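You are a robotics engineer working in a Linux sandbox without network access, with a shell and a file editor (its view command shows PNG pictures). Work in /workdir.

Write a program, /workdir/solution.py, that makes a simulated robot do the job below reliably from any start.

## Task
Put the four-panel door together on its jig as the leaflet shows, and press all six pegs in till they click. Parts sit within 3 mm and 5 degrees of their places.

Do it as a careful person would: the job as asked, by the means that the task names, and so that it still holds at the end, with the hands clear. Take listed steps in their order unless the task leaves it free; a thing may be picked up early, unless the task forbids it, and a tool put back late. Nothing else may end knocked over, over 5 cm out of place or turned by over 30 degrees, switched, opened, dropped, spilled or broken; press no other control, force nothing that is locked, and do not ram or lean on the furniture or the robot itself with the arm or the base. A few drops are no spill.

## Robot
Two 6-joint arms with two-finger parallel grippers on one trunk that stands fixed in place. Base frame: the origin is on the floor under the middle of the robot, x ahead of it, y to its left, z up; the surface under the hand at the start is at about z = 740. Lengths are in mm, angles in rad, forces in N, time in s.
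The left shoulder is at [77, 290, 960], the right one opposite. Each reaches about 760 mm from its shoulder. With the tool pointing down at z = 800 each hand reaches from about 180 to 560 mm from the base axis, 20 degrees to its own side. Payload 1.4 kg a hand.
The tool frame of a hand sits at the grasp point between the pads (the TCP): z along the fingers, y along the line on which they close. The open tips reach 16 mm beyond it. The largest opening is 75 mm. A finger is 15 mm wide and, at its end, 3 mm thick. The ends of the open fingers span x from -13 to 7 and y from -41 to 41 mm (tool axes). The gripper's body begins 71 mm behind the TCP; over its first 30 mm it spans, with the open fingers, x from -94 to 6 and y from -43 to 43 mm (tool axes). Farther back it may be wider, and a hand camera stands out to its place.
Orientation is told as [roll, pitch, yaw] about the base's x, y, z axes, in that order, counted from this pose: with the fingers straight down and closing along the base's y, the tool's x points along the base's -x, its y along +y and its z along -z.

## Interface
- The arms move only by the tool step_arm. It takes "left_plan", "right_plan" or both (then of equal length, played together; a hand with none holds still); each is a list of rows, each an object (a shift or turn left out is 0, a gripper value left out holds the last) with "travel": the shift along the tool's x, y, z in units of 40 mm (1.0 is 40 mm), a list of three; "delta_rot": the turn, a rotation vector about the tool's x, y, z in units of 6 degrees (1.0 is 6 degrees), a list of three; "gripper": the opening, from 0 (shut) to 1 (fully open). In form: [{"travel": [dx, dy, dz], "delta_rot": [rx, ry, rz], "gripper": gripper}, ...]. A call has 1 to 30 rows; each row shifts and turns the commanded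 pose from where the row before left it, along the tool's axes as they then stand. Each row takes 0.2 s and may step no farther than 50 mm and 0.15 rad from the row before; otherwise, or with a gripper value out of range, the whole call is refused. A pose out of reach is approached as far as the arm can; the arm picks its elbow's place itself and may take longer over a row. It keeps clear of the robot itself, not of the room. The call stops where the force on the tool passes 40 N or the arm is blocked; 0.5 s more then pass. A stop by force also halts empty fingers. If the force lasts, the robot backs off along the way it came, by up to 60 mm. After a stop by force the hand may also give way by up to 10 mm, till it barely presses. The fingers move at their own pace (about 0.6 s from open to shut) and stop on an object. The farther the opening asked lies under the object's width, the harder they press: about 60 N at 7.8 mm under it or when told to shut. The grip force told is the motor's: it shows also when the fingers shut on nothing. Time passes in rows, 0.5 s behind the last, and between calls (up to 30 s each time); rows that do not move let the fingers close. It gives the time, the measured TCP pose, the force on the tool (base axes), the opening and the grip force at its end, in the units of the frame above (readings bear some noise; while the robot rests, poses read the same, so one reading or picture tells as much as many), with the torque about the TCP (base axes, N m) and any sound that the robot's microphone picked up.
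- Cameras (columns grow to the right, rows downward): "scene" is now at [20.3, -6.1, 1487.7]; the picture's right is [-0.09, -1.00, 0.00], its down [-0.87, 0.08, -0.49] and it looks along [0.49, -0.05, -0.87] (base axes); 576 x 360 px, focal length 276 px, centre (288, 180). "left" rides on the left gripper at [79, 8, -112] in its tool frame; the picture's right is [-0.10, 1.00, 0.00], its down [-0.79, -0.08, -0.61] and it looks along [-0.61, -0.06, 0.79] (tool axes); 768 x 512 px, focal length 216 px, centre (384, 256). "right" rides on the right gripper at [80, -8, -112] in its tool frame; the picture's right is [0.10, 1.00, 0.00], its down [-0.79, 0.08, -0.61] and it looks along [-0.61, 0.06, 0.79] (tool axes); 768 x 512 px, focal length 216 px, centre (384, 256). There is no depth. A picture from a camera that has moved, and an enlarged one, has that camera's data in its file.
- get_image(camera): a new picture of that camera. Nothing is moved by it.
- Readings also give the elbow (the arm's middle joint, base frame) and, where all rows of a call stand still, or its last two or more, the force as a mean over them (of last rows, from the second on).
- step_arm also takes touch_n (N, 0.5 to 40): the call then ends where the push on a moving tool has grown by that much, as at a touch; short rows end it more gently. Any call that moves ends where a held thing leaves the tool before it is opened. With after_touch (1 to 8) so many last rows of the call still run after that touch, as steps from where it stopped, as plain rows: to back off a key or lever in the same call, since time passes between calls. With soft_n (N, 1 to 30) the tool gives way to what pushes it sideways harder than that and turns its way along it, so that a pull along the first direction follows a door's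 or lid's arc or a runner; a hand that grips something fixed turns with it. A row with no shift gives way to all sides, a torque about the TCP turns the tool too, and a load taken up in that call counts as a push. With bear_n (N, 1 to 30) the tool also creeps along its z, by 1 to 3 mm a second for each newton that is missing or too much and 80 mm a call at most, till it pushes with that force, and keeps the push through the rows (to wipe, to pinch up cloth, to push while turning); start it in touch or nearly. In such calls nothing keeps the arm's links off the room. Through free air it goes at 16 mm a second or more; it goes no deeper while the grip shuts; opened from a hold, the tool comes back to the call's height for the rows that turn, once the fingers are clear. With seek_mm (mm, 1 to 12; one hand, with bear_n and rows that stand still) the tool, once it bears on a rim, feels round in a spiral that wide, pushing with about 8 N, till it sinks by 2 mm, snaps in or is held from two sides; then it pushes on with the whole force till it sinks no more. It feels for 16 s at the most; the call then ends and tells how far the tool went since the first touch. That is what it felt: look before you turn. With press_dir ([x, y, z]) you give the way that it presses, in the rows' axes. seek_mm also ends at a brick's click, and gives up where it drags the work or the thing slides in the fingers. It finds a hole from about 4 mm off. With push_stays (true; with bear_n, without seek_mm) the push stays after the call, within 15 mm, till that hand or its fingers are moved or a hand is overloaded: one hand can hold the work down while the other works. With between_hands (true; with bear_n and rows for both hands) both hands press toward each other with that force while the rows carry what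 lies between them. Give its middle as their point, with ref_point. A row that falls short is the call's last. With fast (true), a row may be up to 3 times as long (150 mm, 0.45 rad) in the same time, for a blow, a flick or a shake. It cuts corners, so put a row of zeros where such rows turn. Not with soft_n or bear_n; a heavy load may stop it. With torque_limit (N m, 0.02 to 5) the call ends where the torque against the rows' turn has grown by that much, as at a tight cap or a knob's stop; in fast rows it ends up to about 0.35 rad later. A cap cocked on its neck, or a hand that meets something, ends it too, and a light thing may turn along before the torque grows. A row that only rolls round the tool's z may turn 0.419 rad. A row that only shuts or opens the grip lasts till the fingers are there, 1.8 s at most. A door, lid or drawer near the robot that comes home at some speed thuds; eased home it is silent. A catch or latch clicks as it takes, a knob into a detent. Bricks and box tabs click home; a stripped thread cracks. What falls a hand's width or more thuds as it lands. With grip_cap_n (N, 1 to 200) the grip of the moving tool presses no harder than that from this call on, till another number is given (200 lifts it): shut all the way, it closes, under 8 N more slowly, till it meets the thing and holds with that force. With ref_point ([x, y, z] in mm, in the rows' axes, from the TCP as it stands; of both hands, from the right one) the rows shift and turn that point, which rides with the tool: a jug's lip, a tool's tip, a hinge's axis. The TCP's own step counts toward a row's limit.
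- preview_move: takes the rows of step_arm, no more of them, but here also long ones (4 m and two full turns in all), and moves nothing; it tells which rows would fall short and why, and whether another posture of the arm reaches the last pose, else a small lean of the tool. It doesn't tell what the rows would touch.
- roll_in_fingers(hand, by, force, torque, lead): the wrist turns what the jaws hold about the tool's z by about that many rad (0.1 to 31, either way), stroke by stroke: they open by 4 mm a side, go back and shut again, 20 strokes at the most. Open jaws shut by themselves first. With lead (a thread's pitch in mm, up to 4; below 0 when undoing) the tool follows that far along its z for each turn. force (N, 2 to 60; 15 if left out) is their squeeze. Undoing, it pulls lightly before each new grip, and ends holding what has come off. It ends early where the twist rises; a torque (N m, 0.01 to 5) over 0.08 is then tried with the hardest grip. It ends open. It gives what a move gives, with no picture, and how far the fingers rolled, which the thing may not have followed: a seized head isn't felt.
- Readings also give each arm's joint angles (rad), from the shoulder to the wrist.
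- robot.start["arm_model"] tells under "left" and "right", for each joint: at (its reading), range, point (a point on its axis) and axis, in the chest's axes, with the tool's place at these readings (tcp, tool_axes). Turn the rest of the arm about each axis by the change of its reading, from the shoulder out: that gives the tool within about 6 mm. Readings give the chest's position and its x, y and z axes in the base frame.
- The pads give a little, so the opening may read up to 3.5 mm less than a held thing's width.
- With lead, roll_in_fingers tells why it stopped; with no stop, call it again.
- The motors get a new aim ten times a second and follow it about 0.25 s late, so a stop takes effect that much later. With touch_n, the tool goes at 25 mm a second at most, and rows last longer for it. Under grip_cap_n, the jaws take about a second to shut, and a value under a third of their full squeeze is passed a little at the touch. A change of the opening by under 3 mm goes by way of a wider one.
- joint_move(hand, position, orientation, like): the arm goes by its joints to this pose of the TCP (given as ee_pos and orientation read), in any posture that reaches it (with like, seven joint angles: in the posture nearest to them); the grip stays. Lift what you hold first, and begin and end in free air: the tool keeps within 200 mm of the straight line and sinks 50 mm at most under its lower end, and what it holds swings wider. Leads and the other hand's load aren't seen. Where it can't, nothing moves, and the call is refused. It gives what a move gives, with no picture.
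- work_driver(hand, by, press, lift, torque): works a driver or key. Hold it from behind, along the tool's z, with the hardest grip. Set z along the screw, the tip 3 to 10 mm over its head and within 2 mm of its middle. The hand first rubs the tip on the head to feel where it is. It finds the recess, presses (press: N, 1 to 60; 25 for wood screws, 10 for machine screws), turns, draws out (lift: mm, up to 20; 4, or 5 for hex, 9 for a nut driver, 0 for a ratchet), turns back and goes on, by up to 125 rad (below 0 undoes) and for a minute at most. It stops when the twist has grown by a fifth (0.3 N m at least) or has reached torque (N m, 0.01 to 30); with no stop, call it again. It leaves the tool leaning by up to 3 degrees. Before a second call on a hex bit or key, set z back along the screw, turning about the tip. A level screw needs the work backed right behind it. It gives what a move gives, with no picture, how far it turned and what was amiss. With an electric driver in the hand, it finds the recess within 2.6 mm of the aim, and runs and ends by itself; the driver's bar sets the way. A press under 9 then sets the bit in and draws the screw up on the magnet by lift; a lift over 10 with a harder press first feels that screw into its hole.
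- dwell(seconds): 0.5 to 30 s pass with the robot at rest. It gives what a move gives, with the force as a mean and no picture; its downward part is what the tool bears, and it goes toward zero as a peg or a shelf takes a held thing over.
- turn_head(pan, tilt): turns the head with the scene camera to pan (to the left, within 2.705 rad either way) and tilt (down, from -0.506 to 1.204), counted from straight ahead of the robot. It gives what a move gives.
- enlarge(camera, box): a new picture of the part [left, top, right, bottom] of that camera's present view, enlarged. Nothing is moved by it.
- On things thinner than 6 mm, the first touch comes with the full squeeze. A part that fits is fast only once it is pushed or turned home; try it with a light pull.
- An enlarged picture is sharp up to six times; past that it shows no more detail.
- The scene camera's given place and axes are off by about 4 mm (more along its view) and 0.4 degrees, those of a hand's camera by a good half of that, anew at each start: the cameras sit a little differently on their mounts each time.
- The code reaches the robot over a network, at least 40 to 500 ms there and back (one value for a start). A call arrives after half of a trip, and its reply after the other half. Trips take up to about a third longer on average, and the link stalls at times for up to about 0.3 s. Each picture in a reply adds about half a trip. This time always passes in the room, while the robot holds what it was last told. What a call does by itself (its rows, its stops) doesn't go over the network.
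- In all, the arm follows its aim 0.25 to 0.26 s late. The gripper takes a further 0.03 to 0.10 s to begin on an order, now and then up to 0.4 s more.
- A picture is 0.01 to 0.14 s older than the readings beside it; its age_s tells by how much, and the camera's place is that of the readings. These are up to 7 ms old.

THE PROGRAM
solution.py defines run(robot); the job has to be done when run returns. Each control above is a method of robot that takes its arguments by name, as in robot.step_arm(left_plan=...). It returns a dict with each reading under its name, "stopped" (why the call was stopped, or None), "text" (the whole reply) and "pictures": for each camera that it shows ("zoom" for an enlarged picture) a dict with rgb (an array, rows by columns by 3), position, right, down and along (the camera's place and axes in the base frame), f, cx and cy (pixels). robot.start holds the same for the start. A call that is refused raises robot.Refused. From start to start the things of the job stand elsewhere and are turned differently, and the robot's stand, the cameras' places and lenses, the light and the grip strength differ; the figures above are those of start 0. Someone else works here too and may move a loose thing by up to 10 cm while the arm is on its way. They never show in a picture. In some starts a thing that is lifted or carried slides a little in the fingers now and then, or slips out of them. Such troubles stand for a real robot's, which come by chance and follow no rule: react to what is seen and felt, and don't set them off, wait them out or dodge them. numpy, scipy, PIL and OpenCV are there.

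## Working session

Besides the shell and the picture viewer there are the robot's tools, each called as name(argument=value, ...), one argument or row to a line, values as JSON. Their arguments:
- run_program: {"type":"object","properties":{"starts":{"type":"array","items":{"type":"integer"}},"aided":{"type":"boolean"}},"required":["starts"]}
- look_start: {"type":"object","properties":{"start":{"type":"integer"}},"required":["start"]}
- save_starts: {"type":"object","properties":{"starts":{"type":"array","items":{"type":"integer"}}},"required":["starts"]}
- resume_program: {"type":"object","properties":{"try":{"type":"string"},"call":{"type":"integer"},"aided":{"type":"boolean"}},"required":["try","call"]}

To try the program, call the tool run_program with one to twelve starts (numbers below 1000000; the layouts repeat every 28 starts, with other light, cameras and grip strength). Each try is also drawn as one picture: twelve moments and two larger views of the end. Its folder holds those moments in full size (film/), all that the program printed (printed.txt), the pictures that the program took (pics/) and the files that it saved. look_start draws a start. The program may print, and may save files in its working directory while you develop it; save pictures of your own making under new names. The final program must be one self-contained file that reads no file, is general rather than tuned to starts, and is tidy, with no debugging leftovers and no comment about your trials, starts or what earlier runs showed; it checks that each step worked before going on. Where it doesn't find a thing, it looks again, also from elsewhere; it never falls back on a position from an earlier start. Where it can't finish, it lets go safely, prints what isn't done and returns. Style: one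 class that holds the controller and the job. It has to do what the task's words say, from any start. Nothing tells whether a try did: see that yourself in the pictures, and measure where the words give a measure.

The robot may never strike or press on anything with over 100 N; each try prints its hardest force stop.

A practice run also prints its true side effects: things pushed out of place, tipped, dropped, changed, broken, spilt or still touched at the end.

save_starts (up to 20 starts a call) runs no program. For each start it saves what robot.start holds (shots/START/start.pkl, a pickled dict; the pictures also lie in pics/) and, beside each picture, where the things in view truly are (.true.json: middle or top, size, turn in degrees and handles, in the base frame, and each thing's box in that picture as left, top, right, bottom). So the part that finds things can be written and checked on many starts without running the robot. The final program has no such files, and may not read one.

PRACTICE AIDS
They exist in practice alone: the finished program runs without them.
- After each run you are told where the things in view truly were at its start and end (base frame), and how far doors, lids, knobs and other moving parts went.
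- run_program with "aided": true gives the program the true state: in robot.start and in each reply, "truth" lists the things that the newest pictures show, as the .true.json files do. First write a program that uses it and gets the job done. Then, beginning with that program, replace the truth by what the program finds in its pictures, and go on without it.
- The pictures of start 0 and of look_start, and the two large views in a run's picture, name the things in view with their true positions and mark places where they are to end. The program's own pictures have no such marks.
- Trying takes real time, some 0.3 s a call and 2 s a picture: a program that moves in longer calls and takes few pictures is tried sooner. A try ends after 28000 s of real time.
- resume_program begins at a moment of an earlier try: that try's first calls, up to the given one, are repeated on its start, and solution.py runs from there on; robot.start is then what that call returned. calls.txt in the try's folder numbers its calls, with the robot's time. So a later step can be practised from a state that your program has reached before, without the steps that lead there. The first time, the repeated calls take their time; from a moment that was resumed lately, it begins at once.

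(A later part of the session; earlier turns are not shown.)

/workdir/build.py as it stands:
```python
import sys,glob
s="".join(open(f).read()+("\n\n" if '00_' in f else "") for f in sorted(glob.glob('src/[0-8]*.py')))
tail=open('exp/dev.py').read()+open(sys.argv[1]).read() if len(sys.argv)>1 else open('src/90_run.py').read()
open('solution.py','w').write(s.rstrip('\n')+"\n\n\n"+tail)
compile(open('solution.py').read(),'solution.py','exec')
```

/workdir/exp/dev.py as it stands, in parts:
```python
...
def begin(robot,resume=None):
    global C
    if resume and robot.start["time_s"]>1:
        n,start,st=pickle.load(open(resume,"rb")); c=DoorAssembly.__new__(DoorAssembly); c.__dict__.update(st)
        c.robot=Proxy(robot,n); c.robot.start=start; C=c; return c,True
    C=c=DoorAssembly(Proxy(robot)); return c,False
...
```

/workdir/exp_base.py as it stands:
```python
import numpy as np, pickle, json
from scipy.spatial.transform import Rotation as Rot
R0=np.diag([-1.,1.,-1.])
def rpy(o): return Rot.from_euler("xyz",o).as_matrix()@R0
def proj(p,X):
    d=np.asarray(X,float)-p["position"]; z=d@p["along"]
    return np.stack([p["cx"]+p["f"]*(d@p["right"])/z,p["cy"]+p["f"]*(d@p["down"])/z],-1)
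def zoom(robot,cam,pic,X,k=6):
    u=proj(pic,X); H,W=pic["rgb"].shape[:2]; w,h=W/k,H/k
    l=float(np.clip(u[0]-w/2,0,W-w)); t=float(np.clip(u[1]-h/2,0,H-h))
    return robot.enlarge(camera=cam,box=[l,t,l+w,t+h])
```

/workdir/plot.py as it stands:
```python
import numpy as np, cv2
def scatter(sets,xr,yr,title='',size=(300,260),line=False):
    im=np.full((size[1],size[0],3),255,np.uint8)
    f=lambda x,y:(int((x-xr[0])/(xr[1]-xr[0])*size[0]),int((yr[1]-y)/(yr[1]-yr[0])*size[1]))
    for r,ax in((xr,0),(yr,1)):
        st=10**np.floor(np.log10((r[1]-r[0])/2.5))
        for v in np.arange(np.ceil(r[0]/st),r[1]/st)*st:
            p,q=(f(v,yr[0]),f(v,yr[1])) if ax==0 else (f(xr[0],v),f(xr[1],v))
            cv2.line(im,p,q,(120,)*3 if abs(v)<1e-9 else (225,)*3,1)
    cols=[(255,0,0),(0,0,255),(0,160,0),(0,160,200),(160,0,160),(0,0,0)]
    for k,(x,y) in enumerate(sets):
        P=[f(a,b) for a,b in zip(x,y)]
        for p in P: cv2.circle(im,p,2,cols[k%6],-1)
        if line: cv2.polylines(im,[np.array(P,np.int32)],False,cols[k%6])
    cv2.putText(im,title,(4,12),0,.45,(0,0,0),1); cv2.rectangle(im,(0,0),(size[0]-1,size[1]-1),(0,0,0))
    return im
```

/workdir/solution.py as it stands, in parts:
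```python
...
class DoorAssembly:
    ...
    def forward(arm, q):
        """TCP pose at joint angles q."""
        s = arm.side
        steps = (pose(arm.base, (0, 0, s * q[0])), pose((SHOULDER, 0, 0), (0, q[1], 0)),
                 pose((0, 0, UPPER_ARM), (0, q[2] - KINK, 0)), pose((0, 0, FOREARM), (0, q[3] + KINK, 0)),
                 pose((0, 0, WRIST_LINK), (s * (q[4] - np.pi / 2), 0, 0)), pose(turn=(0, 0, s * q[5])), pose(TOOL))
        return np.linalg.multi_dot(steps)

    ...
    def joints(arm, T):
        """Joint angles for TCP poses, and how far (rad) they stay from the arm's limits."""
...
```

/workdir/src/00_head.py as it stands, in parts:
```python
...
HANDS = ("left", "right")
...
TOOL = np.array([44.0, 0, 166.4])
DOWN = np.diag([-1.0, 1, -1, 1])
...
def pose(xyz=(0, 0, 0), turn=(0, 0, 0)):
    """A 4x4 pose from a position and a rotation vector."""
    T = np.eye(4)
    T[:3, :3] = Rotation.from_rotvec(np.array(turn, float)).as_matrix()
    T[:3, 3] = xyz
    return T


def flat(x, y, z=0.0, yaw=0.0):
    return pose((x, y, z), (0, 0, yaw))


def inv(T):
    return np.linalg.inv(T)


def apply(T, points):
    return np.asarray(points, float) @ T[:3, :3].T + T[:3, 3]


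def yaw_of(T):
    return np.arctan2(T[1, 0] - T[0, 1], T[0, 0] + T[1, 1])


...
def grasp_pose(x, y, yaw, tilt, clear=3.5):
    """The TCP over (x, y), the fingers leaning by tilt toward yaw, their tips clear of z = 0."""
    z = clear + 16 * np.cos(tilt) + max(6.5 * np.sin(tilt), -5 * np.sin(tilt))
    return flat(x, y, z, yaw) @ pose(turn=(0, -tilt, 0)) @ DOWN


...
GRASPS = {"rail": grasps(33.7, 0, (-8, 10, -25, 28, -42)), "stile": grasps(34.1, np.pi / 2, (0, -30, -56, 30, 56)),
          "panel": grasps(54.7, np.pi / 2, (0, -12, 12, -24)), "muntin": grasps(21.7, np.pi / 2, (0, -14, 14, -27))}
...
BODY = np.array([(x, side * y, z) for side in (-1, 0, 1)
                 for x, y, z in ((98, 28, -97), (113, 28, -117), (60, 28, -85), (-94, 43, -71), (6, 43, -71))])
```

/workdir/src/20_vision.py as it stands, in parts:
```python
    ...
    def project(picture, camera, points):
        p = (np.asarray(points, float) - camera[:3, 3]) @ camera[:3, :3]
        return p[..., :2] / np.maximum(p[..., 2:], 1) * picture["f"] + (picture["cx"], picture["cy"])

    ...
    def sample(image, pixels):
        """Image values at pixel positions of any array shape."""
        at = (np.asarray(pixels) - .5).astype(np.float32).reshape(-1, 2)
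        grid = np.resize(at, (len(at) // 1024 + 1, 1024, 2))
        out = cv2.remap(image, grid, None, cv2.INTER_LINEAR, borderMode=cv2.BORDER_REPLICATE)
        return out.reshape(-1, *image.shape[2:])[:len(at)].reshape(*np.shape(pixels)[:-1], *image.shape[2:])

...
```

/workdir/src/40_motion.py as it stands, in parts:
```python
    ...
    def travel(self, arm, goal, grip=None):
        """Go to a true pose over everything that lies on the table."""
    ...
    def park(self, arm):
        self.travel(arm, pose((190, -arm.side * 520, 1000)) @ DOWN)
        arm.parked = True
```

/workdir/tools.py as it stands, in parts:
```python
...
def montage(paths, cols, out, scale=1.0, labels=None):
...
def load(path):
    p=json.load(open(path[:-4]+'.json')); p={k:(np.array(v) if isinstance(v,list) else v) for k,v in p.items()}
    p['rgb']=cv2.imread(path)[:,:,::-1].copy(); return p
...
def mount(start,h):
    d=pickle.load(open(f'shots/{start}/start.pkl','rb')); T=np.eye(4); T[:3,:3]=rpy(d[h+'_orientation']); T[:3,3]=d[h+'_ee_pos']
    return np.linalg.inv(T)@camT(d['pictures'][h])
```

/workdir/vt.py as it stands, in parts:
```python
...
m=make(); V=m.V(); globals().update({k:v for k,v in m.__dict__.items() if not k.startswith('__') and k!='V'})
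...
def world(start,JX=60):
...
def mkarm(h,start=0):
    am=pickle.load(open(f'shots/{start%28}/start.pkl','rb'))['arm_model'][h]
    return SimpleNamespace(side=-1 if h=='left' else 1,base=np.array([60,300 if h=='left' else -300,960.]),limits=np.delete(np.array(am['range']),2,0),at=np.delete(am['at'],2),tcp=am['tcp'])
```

View /workdir/tmp/m.png

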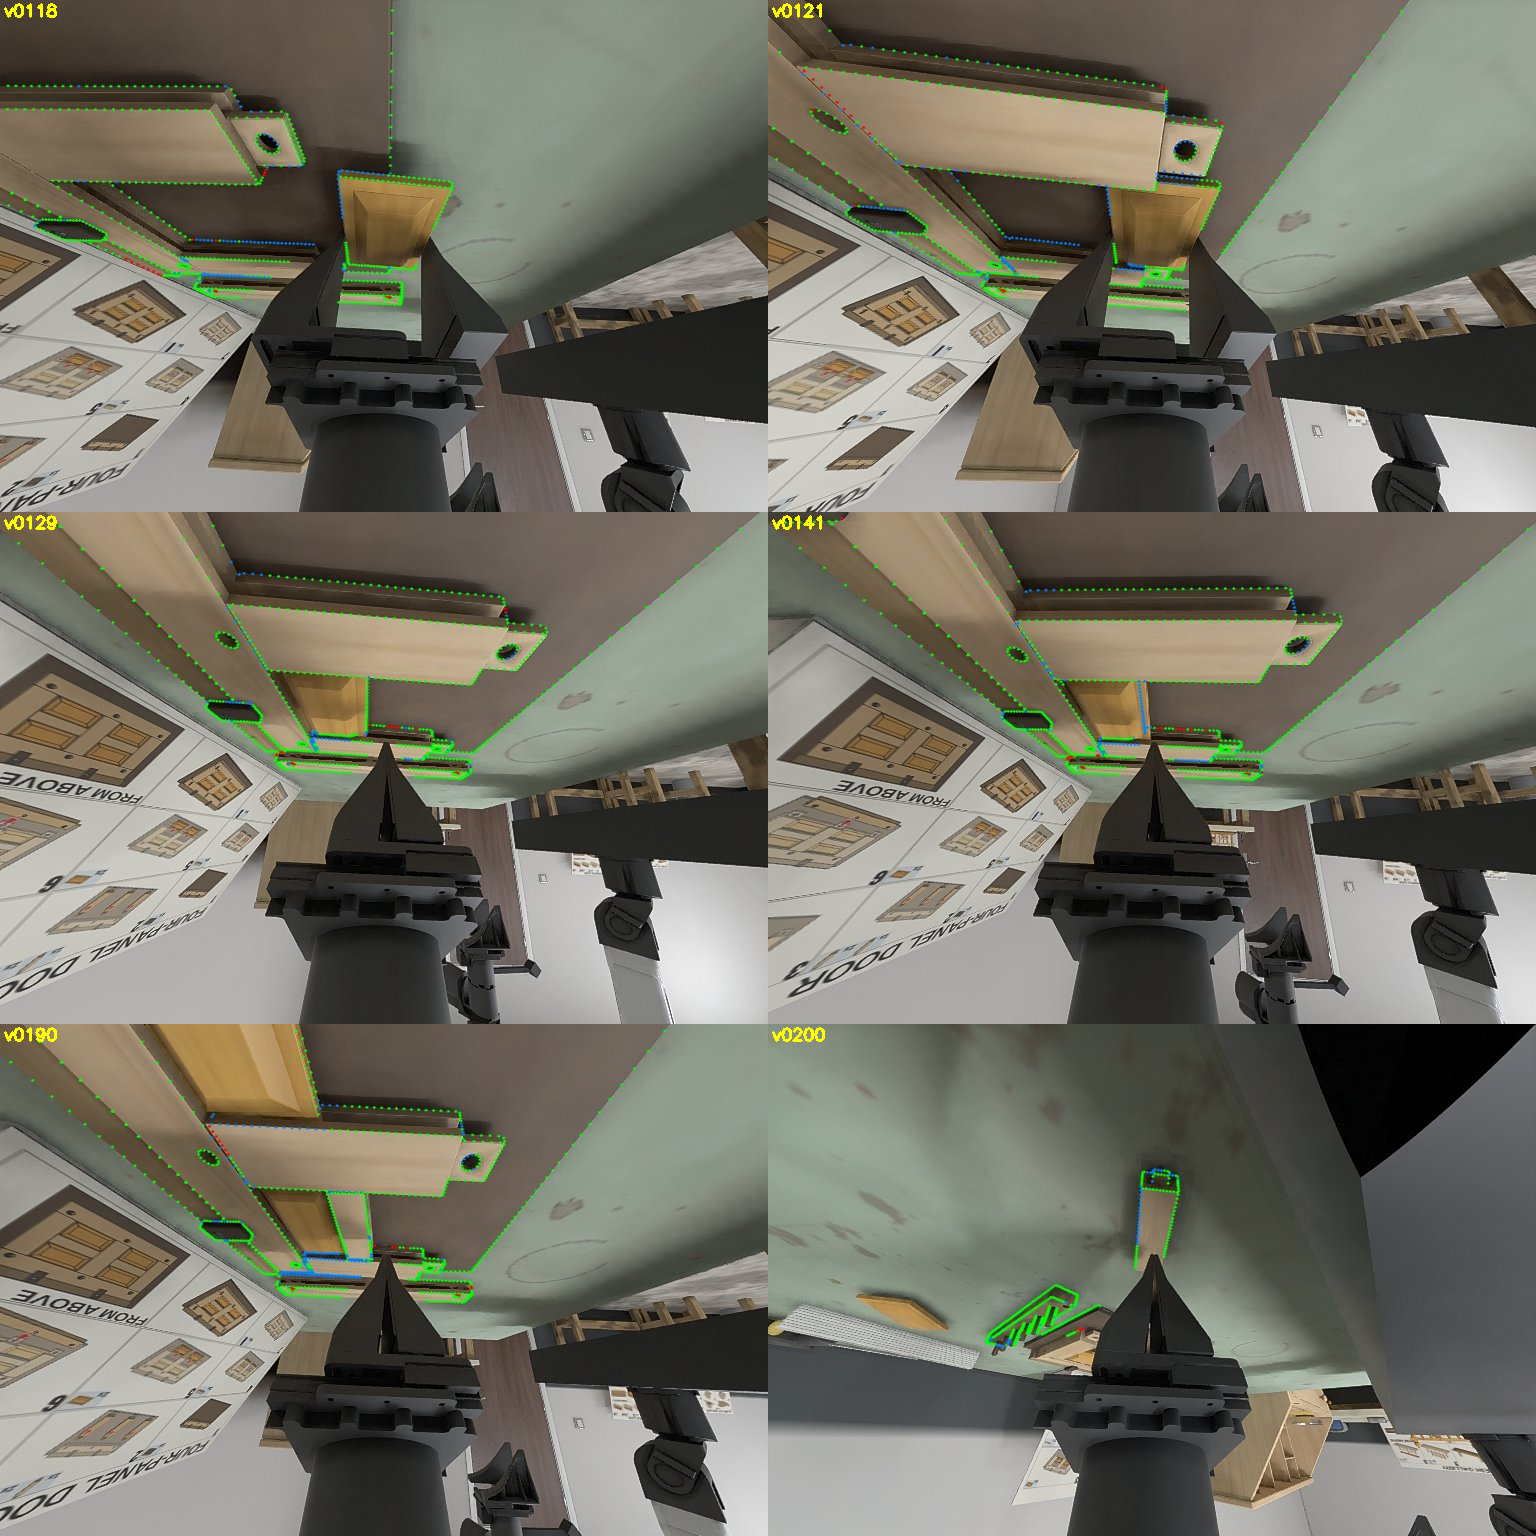

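```bash
cd /workdir && tail -8 runs/020_start12/joints.txt | cut -c1-170; python3 - <<'E'
from tools import *
f=['runs/020_start12/v%04d_0.jpg'%k for k in (192,194)]
z=sorted(glob.glob('runs/020_start12/pics/*zoom*.png'))
print(z)
montage(f+z[2:4],2,'tmp/m.png',.7,[x[-11:-6] for x in f+z[2:4]])
E
```

```text
189 1 0 0.66775 0.99456 1.02179 0.70886 1.21907 -0.77136 0.66885 1.0197 1.0249 0.70334 1.20825 -0.78222 0.7 0.5 -0.8 0.03 -0.02 0.04 0.668 1.021 1.023 0.705 1.208 -0.782
191 1 0 0.5206 -0.13463 2.62078 0.34669 1.521 -0.21658 0.52763 -0.13441 2.61153 0.35059 1.51125 -0.22369 -0.5 -0.1 -0.2 0.01 0.02 -0.03 0.527 -0.134 2.611 0.351 1.511 -0.
193 1 0 0.53163 0.03443 2.70146 0.09657 1.49427 -0.24087 0.52778 -0.00683 2.6811 0.15552 1.50155 -0.24172 -0.2 -0.9 -0.3 -0.02 -0.02 -0.03 0.529 -0.005 2.681 0.155 1.503 
195 1 0 0.53105 0.15473 2.73625 -0.05873 1.51643 -0.22047 0.52607 -0.00093 2.68067 0.15357 1.49981 -0.24362 0.6 0.4 1.0 -0.05 -0.02 -0.05 0.529 0.0 2.681 0.152 1.503 -0.2
196 1 0 0.53988 0.31554 2.75846 -0.25199 1.52365 -0.20446 0.52967 -0.00179 2.68167 0.1526 1.50321 -0.24205 -0.1 0.1 0.1 -0.03 0.02 0.01 0.531 0.0 2.681 0.152 1.503 -0.241
197 1 0 0.54514 0.49059 2.76004 -0.43803 1.52767 -0.19005 0.52967 -0.00179 2.68167 0.1526 1.50321 -0.24205 0.5 -0.4 0.0 -0.01 0.03 -0.01 0.531 0.0 2.681 0.152 1.503 -0.24
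198 1 0 0.55049 0.66885 2.74184 -0.60745 1.53189 -0.17562 0.52967 -0.00134 2.68183 0.15199 1.50321 -0.24205 -0.3 -0.4 0.7 0.0 0.01 0.0 0.531 0.0 2.681 0.152 1.503 -0.241
199 1 0 0.55049 0.66885 2.74184 -0.60745 1.53189 -0.17562 0.5298 0.00173 2.68461 0.14473 1.50052 -0.24275 0.2 -0.6 0.3 0.02 0.0 -0.02 0.529 0.003 2.684 0.145 1.499 -0.244
['runs/020_start12/pics/002_zoom.png', 'runs/020_start12/pics/005_zoom.png', 'runs/020_start12/pics/009_zoom.png', 'runs/020_start12/pics/011_zoom.png', 'runs/020_start12/pics/013_zoom.png', 'runs/020_start12/pics/015_zoom.png', 'runs/020_start12/pics/018_zoom.png', 'runs/020_start12/pics/020_zoom.png', 'runs/020_start12/pics/023_zoom.png', 'runs/020_start12/pics/025_zoom.png']
```

View /workdir/tmp/m.png

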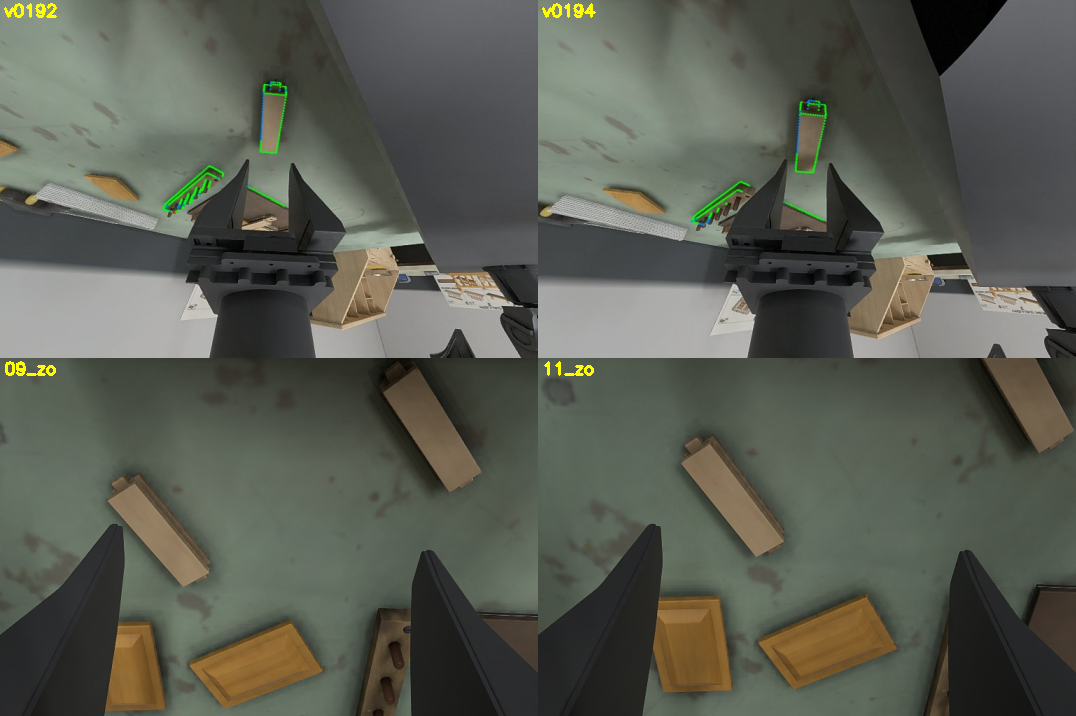

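```bash
cd /workdir && cat > t11.py <<'E'
from vt import *
from exp_base import rpy
M=mount(12,'right'); print(M)
z=sorted(glob.glob('runs/020_start12/pics/*zoom*.png'))[2:6]; out=[]
for f in z:
    p=load(f); p['image']=p['rgb'].astype(np.float32); 
    ys, zs = np.arange(-9, 9, .15), np.arange(7, 24, .15)
    for side in (-1, 1):
        tip = np.array([6.2, side * (75 / 2 + 1.65), 15.3])
        grid = np.stack(np.broadcast_arrays(tip[0], tip[1] + ys[None], zs[:, None]), -1)
        patch = V.sample(p["image"], V.project(p, M, grid)); out.append(np.clip(patch[:,:,::-1]*2,0,255).astype(np.uint8))
        patch = cv2.GaussianBlur(patch, (0, 0), 1.5).mean(-1)
        print(np.median(patch[-20:]), np.percentile(patch[:20], 20))
montage(out,8,'tmp/m.png',1.3)
E
python3 t11.py
cat > exp/e11.py <<'E'
def run(robot):
    c,res=begin(robot); rng=np.random.default_rng(0); out=[]
    for b in c.arms.values(): c.park(b)
    a=c.arms["right"]; c.travel(a,pose((400,-300,900))@DOWN)
    while len(out)<260:
        T=flat(rng.uniform(150,330),rng.uniform(-560,120),740+rng.choice([0,0,60,100]))@grasp_pose(0,0,rng.uniform(-2.6,2.6),rng.uniform(-.4,.7))
        q,r=c.joints(a,T)
        if r<.05: continue
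        step=inv(a.command)@T
        rep=robot.preview_move(right_plan=[{"travel": (step[:3, 3] / 40).tolist(),"delta_rot": (Rotation.from_matrix(step[:3, :3]).as_rotvec(degrees=True) / 6).tolist()}])
        out.append((T,q,rep["text"]))
    pickle.dump(out,open("prev.pkl","wb")); print({k:v for k,v in rep.items() if k!="pictures"})
E
python3 build.py exp/e11.py
```

```text
[[ 9.90778706e-02 -7.87606774e-01 -6.08082312e-01  7.84182660e+01]
 [ 9.95059105e-01  7.85135024e-02  6.04619009e-02 -7.38345607e+00]
 [ 1.16140138e-04 -6.11187647e-01  7.91592396e-01 -1.12102721e+02]
 [ 0.00000000e+00  0.00000000e+00  0.00000000e+00  1.00000000e+00]]
107.31765 72.113174
89.089905 73.11404
97.04909 78.40528
85.52602 68.899414
102.27423 97.93533
91.53938 77.575294
90.8345 82.28186
93.025406 76.92164
```

View /workdir/tmp/m.png

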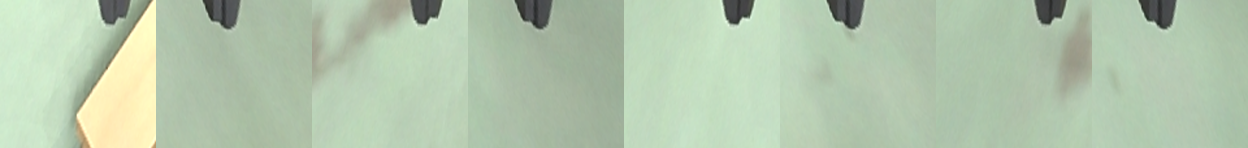

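run_program(
  starts=[12],
)

```text
start 12: the program ran to its end; ended at 38 s after 263 calls; force stops 0; side effects: none; picture: runs/021_start12/film.png
truly, at the start (base frame, mm): end rail middle [492.0, 270.0, 749.0], turned -92.0 degrees; lock rail middle [502.0, 482.0, 749.0], turned 94.0 degrees; end rail middle [491.0, 355.0, 749.0], turned -90.0 degrees; short muntin middle [243.0, -201.0, 749.0], turned 41.0 degrees; raised panel middle [438.0, -296.0, 749.0], turned -59.0 degrees; raised panel middle [595.0, -308.0, 749.0], turned -145.0 degrees; short muntin middle [321.0, -362.0, 749.0], turned -145.0 degrees; raised panel middle [445.0, -398.0, 749.0], turned 5.0 degrees; raised panel middle [589.0, -473.0, 749.0], turned -27.0 degrees; loose door stile middle [496.0, 210.0, 749.0], turned 180.0 degrees; walnut peg middle [406.0, -194.0, 761.0], turned -90.0 degrees; walnut peg middle [442.0, -194.0, 761.0], turned -90.0 degrees; walnut peg middle [478.0, -194.0, 761.0], turned -90.0 degrees; walnut peg middle [514.0, -194.0, 761.0], turned -90.0 degrees; walnut peg middle [550.0, -194.0, 761.0], turned -90.0 degrees; walnut peg middle [586.0, -194.0, 761.0], turned -90.0 degrees
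truly, at the end (base frame, mm): end rail middle [492.0, 270.0, 749.0], turned -92.0 degrees; lock rail middle [502.0, 482.0, 749.0], turned 94.0 degrees; end rail middle [491.0, 355.0, 749.0], turned -90.0 degrees; short muntin middle [243.0, -201.0, 749.0], turned 41.0 degrees; raised panel middle [438.0, -296.0, 749.0], turned -59.0 degrees; raised panel middle [595.0, -308.0, 749.0], turned -145.0 degrees; short muntin middle [321.0, -362.0, 749.0], turned -145.0 degrees; raised panel middle [445.0, -398.0, 749.0], turned 5.0 degrees; raised panel middle [589.0, -473.0, 749.0], turned -27.0 degrees; loose door stile middle [496.0, 210.0, 749.0], turned 180.0 degrees; walnut peg middle [406.0, -194.0, 761.0], turned -90.0 degrees; walnut peg middle [442.0, -194.0, 761.0], turned -90.0 degrees; walnut peg middle [478.0, -194.0, 761.0], turned -90.0 degrees; walnut peg middle [514.0, -194.0, 761.0], turned -90.0 degrees; door jig middle [497.0, 0.0, 756.0], turned -90.0 degrees; folding rule middle [730.0, -300.0, 757.0], turned -104.0 degrees
{'stopped': None, 'text': "right hand would fall short: row 1 (row 1: the arm would meet the robot's body; short by 20.0 mm and 0.052 rad; no clear posture reaches the last pose from here; it does with the tool turned by [-0.017, 0.262, -0.035] rad about the base axes)", 'right hand would fall short': "row 1 (row 1: the arm would meet the robot's body; short by 20.0 mm and 0.052 rad; no clear posture reaches the last pose from here; it does with the tool turned by [-0.017, 0.262, -0.035] rad about the base axes)"}
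```

```bash
cd /workdir && cat > t12.py <<'E'
from vt import *
from plot import scatter
import re
D=pickle.load(open('runs/021_start12/prev.pkl','rb'))
import collections
print(collections.Counter(re.sub(r'[-\d.]+','#',d[2])[:95] for d in D))
T=np.array([d[0] for d in D]); bad=np.array(["short" in d[2] and "would fall short: row" in d[2] for d in D])
sh=np.array([float(re.search(r'short by ([\d.]+) mm',d[2]).group(1)) if b else 0 for d,b in zip(D,bad)])
ims=[]
cam=np.array([apply(t,(105,0,-107)) for t in T]); W=np.array([apply(t,-TOOL) for t in T])
allp=np.array([apply(t,np.vstack([BODY,[[-44,0,-166]]])) for t in T])
mn=allp[np.arange(len(T)),allp[:,:,0].argmin(1)]
for name,P in (("cam",cam),("W",W),("minx",mn)):
    ims.append(scatter([(P[~bad,0],P[~bad,1]),(P[bad&(sh>10),0],P[bad&(sh>10),1]),(P[bad&(sh<=10),0],P[bad&(sh<=10),1])],(0,450),(-650,200),name,(400,700)))
cv2.imwrite('tmp/m.png',np.hstack(ims))
E
python3 t12.py
```

```text
Counter({'every row is in reach': 176, "right hand would fall short: row # (row #: the arm would meet the robot's body; short by # mm a": 84})
```

View /workdir/tmp/m.png

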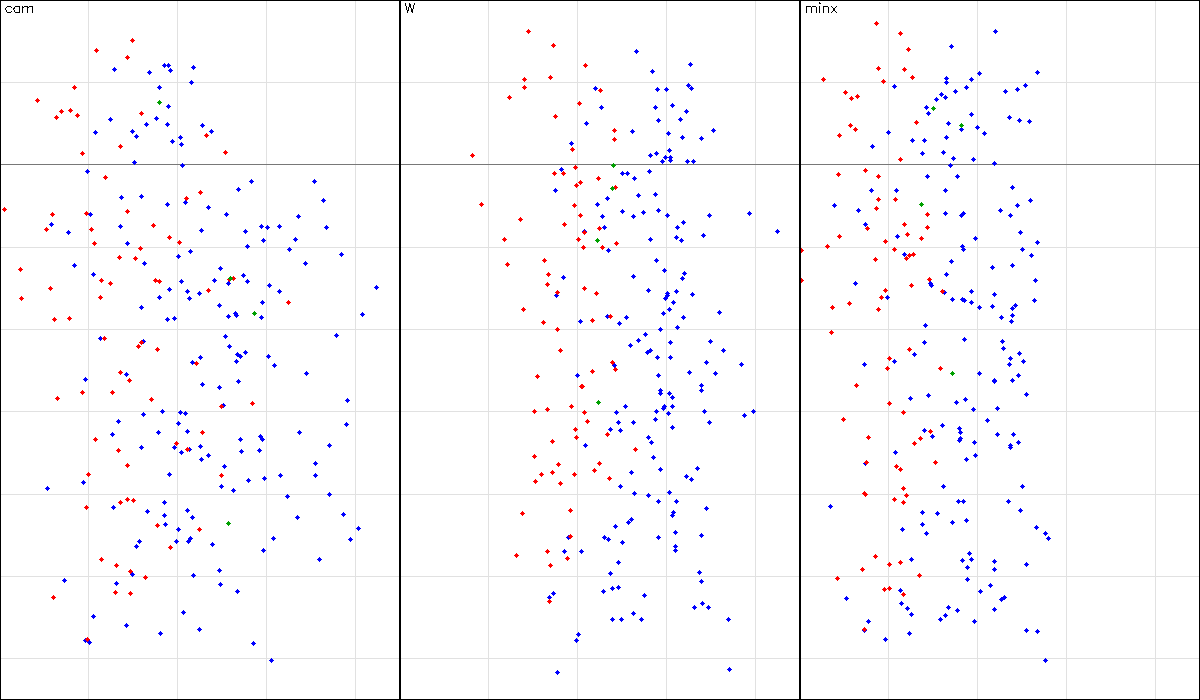

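```bash
cd /workdir && cat >> t12.py <<'E'
ims=[]
tcp=T[:,:3,3]
pal=np.array([apply(t,(-94,0,-85)) for t in T])
for name,P in (("cam",cam),("tcp",tcp),("palm",pal),("W",W)):
    ims.append(scatter([(P[~bad,0],P[~bad,2]),(P[bad&(sh>10),0],P[bad&(sh>10),2]),(P[bad&(sh<=10),0],P[bad&(sh<=10),2])],(0,450),(700,1100),name,(380,400)))
ims2=[scatter([(tcp[~bad&k,0],tcp[~bad&k,1]),(tcp[bad&k,0],tcp[bad&k,1])],(100,400),(-600,200),"tcp xy",(380,400)) for k in (tcp[:,2]<790,(tcp[:,2]>790)&(tcp[:,2]<835),tcp[:,2]>835)]
ims2.append(scatter([(tcp[bad,0],sh[bad])],(100,400),(0,120),"short",(380,400)))
cv2.imwrite('tmp/m.png',np.vstack([np.hstack(ims),np.hstack(ims2)]))
E
python3 t12.py
```

```text
Counter({'every row is in reach': 176, "right hand would fall short: row # (row #: the arm would meet the robot's body; short by # mm a": 84})
```

View /workdir/tmp/m.png

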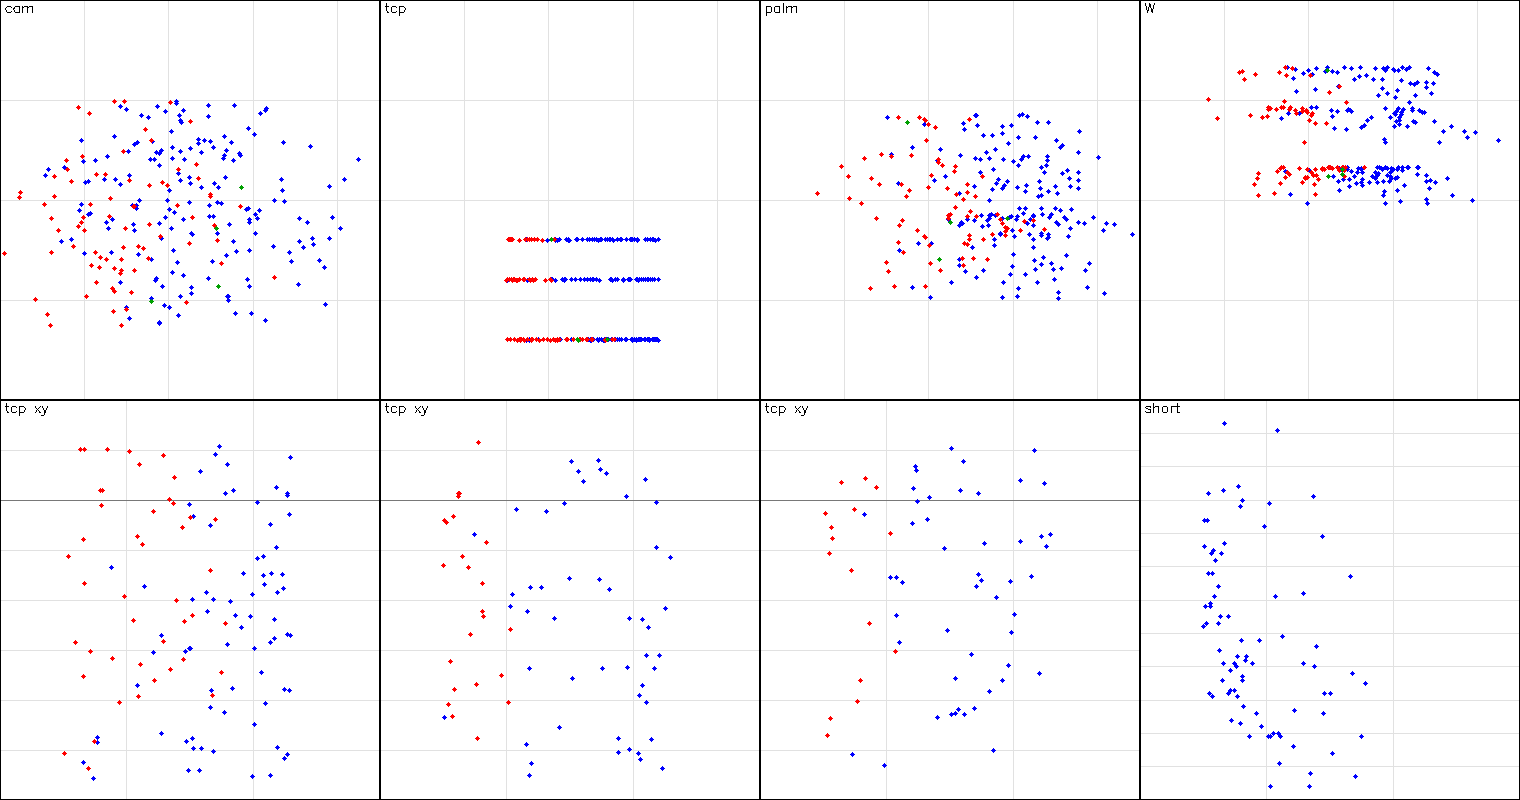

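```bash
cd /workdir && cat > t13.py <<'E'
from vt import *
from scipy.optimize import differential_evolution
D=pickle.load(open('runs/021_start12/prev.pkl','rb'))
T=np.array([d[0] for d in D]); bad=np.array(["would fall short: row" in d[2] for d in D])
def dist(v,n):
    X0,Z0,Y0=v[:3]; out=[]
    for k in range(n):
        p=v[3+4*k:6+4*k]; P=T[:,:3,:3]@p+T[:,:3,3]
        d=np.stack([P[:,0]-X0,P[:,2]-Z0,abs(P[:,1])-Y0],1)
        out.append(np.linalg.norm(np.maximum(d,0),axis=1)+np.minimum(d.max(1),0)-v[6+4*k])
    return np.min(out,0)
for n in (1,2,3):
    r=differential_evolution(lambda v:np.logaddexp(0,dist(v,n)*np.where(bad,1,-1)/3).sum(),[(0,300),(600,1000),(300,700)]+[(-120,120),(-60,60),(-200,30),(0,120)]*n,seed=1,maxiter=400,popsize=12,tol=1e-4)
    d=dist(r.x,n); print(n,r.x.round(),r.fun,((d<0)!=bad).sum(),d[bad].max(),d[~bad].min())
E
python3 t13.py
```

```text
1 [ 128.  891.  401.  -41.   -7. -133.  120.] 74.29031935077452 17 26.182248528457507 -31.90271418716462
2 [ 126.  879.  405.  -35.  -10.  -55.   89.  -32.   -6. -166.  120.] 37.61308598068243 15 17.897804892736247 -14.745078277607675
3 [ 135.  893.  417.  -43.   26. -123.   78.   66.  -20. -165.   38.  -35.
  -12.  -43.   74.] 18.809443992041764 10 8.68627418437174 -13.429471516761154
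```

```bash
cd /workdir && cat > t14.py <<'E'
from vt import *
arms={h:mkarm(h) for h in HANDS}
S=np.array([(-43,26,-123,78),(-43,-26,-123,78),(66,0,-165,42),(-35,0,-43,80)])
def dist(T):
    P=np.einsum('nij,mj->nmi',T[:,:3,:3],S[:,:3])+T[:,None,:3,3]
    d=np.stack([P[...,0]-135,P[...,2]-893,abs(P[...,1])-417],-1)
    return (np.linalg.norm(np.maximum(d,0),axis=-1)-S[:,3]).min(1)
D=pickle.load(open('runs/021_start12/prev.pkl','rb'))
T=np.array([d[0] for d in D]); bad=np.array(["would fall short: row" in d[2] for d in D])
d=dist(T); print(np.sort(d[bad])[-8:].round(),np.sort(d[~bad])[:12].round())
for s in range(28):
    for t in world(s):
        if t.kind in GRASPS and t.pose[0,3]<290:
            g=GRASPS[t.kind]; T=t.pose@g.poses
            r=np.array([V.joints(a,T)[1] for a in arms.values()]).max(0)>.1
            print(s,t.kind,t.pose[:2,3],round(np.degrees(yaw_of(t.pose))),dist(T[r]).max().round(),(dist(T[r])>15).sum())
E
python3 t14.py
```

```text
[-7. -6. -5. -2.  5.  5.  5.  6.] [-22. -15. -14. -10.  -5.  -5.  -4.   2.   3.   4.   6.   6.]
0 panel [ 233. -219.] 107 76.0 14
2 muntin [ 268. -243.] 40 93.0 35
5 panel [ 274. -337.] -45 102.0 30
7 panel [ 232. -228.] 97 78.0 14
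8 panel [216. -12.] 152 27.0 7
9 panel [ 284. -234.] 109 127.0 25
9 muntin [270. -15.] 34 90.0 72
12 muntin [ 243. -201.] 131 76.0 39
16 muntin [ 257. -123.] -71 102.0 43
16 panel [ 257. -315.] 5 27.0 60
17 muntin [287. -74.] -81 133.0 39
19 panel [279. 100.] 159 77.0 97
19 panel [ 263. -113.] 146 82.0 64
20 rail [286. 440.] -125 133.0 55
20 muntin [ 273. -115.] 73 118.0 23
21 muntin [ 270. -293.] -179 33.0 95
25 panel [ 275. -196.] 24 79.0 82
```

```bash
cd /workdir && grep -A12 "route ('panel" runs/020_start12/log.txt | grep -v "push\|route" | cut -c1-150 | sed -n '4,8p;14,20p'; grep "play\|entered\|pushed\|route" runs/020_start6/log.txt | cut -c1-200; python3 - <<'E'
from vt import *
np.set_printoptions(precision=1,suppress=True,linewidth=200)
J=np.loadtxt('runs/020_start12/joints.txt'); a=mkarm('right')
for r in J:
    if 115<=r[0]<=121 or 152<=r[0]<=159:
        c,q=V.forward(a,r[3:9]),V.forward(a,r[9:15]); print(int(r[0]),c[:3,3],q[:3,3],(r[3:9]-r[9:15])*1e3,r[15:18])
E
```

```text
[116] look right ok [ 0.6 -2.1 -0. ] [0.1 0.1 0.3] ji:176/183 ra:34/64 ra:67/103 pa*:65/83 st:118/140
[118] look right ok [-0.1 -0.2 -0.2] [0.1 0.1 0.1] ji:159/178 ra:6/50 ra:78/97 pa*:61/83 st:103/134
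[118] play [-132.4   -0.8    8. ] [-132.5  114.5    8. ] 5.155137785340472
[121] look right ok [-1.6  1.3  0.8] [-0.1  0.5  0. ] ji:176/196 ra:37/55 ra:79/110 pa*:43/66 st:63/73
[121] entered pa(-115.1 60.0 9.2 | 0.0 0.0 0.6) ra(-56.2 -112.9 8.0 | 0.0 0.0 0.9) ra(-56.1 -0.3 8.0 | 0.0 0.0 -0.0) ra(-56.9 115.7 8.0 | 0.0 0.0 -2.7
[151] look right ok [ 0.2  0.  -0.7] [ 0. -0. -0.] ji:219/352 ra:66/75 ra:55/78 pa:18/18 mu:31/36 pa:75/83
[153] look right ok [-0.1 -0.5  1.6] [0.1 0.2 0.1] ji:249/260 ra:58/78 ra:63/93 mu:13/19 pa:58/66 pa*:78/83 st:49/61
[155] look right ok [ 0.5  0.5 -0.1] [0.1 0.1 0. ] ji:216/243 ra:36/62 ra:73/97 pa:53/53 pa*:57/83 st:27/41
[155] play [-131.9    1.     8. ] [-132.6 -113.9    8. ] 4.656179765975395
[159] look right ok [-0.3  0.4  0.2] [-0.   0.1  0.1] ji:248/273 ra:23/23 ra:49/67 ra:88/112 pa*:46/68
[159] entered pa(-116.7 -51.9 9.4 | 0.7 0.3 0.2) ra(-56.3 -112.8 8.0 | 0.0 0.0 0.9) ra(-56.7 3.3 8.0 | 0.0 0.0 -2.6) ra(-56.9 115.7 8.0 | 0.0 0.0 -3.3
[163] look right ok [ 0.7 -0.1  0.9] [ 0.1 -0.1 -0.1] ji:317/332 ra:11/13 ra:58/76 ra:86/111 pa:61/67 pa:51/77 st:24/32
[17] route ('rail', -55.7, 0) 2.4682610459417864 left [524. 438.] [ 8.  -0.  20.8] [-0.4  0.  -0.9] False
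[40] route ('rail', -55.7, 112.0) 2.333333333333333 left [505. 265.] [ 8.  -0.  20.7] [-0.3  0.  -1. ] False
[62] route ('rail', -55.7, -112.0) 4.665826941681772 left [476.8 336.1] [-8.   0.  19.9] [ 0.6  0.  -0.8] False
[84] route ('panel', -22.7, 56) 2.413333333333333 right [ 384. -324.] [ 0.   0.  20.8] [-0.  -0.4 -0.9] False
[97] play [-132.4    1.7    8. ] [-130.1  113.2    8. ] 1.2919688151130657
[101] entered pa(-115.9 58.9 9.1 | 0.1 0.5 0.5) ra(-56.5 -111.4 8.0 | 0.0 0.0 -0.7) ra(-56.3 0.9 8.0 | 0.0 0.0 -0.5) ra(-56.5 115.1 8.0 | 0.0 0.0 -2.3)
[109] pushed pa(-22.8 57.6 8.0 | 0.0 0.0 0.0) ra(-56.5 -111.4 8.0 | 0.0 0.0 -0.7) ra(-56.4 0.9 8.0 | 0.0 0.0 -0.4) ra(-57.1 115.2 8.0 | 0.0 0.0 -2.5)
[109] route ('panel', -22.7, -56) 2.333333333333333 right [ 499.7 -329.8] [ 0.   0.  20.7] [-0.  -0.3 -1. ] False
[123] play [-132.8    1.2    8. ] [-132.8 -110.2    8. ] 1.2235740899839271
[127] entered pa(-113.6 -56.0 9.5 | 0.0 0.1 0.1) ra(-56.4 -111.6 8.0 | 0.0 0.0 0.0) ra(-56.6 1.6 8.0 | 0.0 0.0 -1.1) ra(-57.2 115.0 8.0 | 0.0 0.0 -2.0)
[135] pushed pa(-22.3 -56.0 8.0 | 0.0 0.0 -0.0) ra(-56.2 -112.2 8.0 | 0.0 0.0 0.5) ra(-56.6 2.5 8.0 | 0.0 0.0 -0.8) ra(-55.5 114.9 8.0 | 0.0 0.0 -0.6)
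[135] route ('muntin', -55.7, 56) 2.413333333333333 left [ 312.2 -164.3] [ 0.   0.  20.8] [ 0.   0.4 -0.9] False
115 [377.2  75.5 790.9] [378.5  75.2 797.5] [ 0.2 16.1 -2.  -5.  -7.9 -7.3] [ 0.1  0.4 -0.2]
117 [380.8  75.9 770.7] [381.7  76.9 777.4] [ 4.1 14.6 -0.4 -6.2 13.8  9.3] [-1.6 -1.   1.1]
119 [389.1  76.4 763. ] [384.9  76.5 771.9] [ -3.2  27.9 -14.4 -13.   11.2   9. ] [-2.3 -1.4  2.8]
120 [443.1  72.  764. ] [440.9  76.  771.2] [-11.5  20.7 -12.5   6.2 -11.3  -6.5] [-2.6 -2.7  0.8]
152 [379.5 -42.8 789.1] [380.3 -41.1 794.5] [ -7.   14.1   0.   -1.3 -13.2 -10.3] [0.6 0.7 0.1]
154 [384.8 -48.5 767.1] [383.4 -43.  773.1] [-9.7 12.8  5.2 -9.2  7.2  0.9] [0.6 0.  0.9]
156 [384.7 -45.8 756.8] [383.5 -42.6 768.1] [-11.6  29.9   0.8 -19.4 -10.  -10.6] [-1.1  0.2  5.7]
158 [445.  -44.5 760.4] [440.3 -39.2 768.1] [-13.3  28.1 -19.9   6.5   3.1 -16.7] [-2.6 -0.2  1.6]
```

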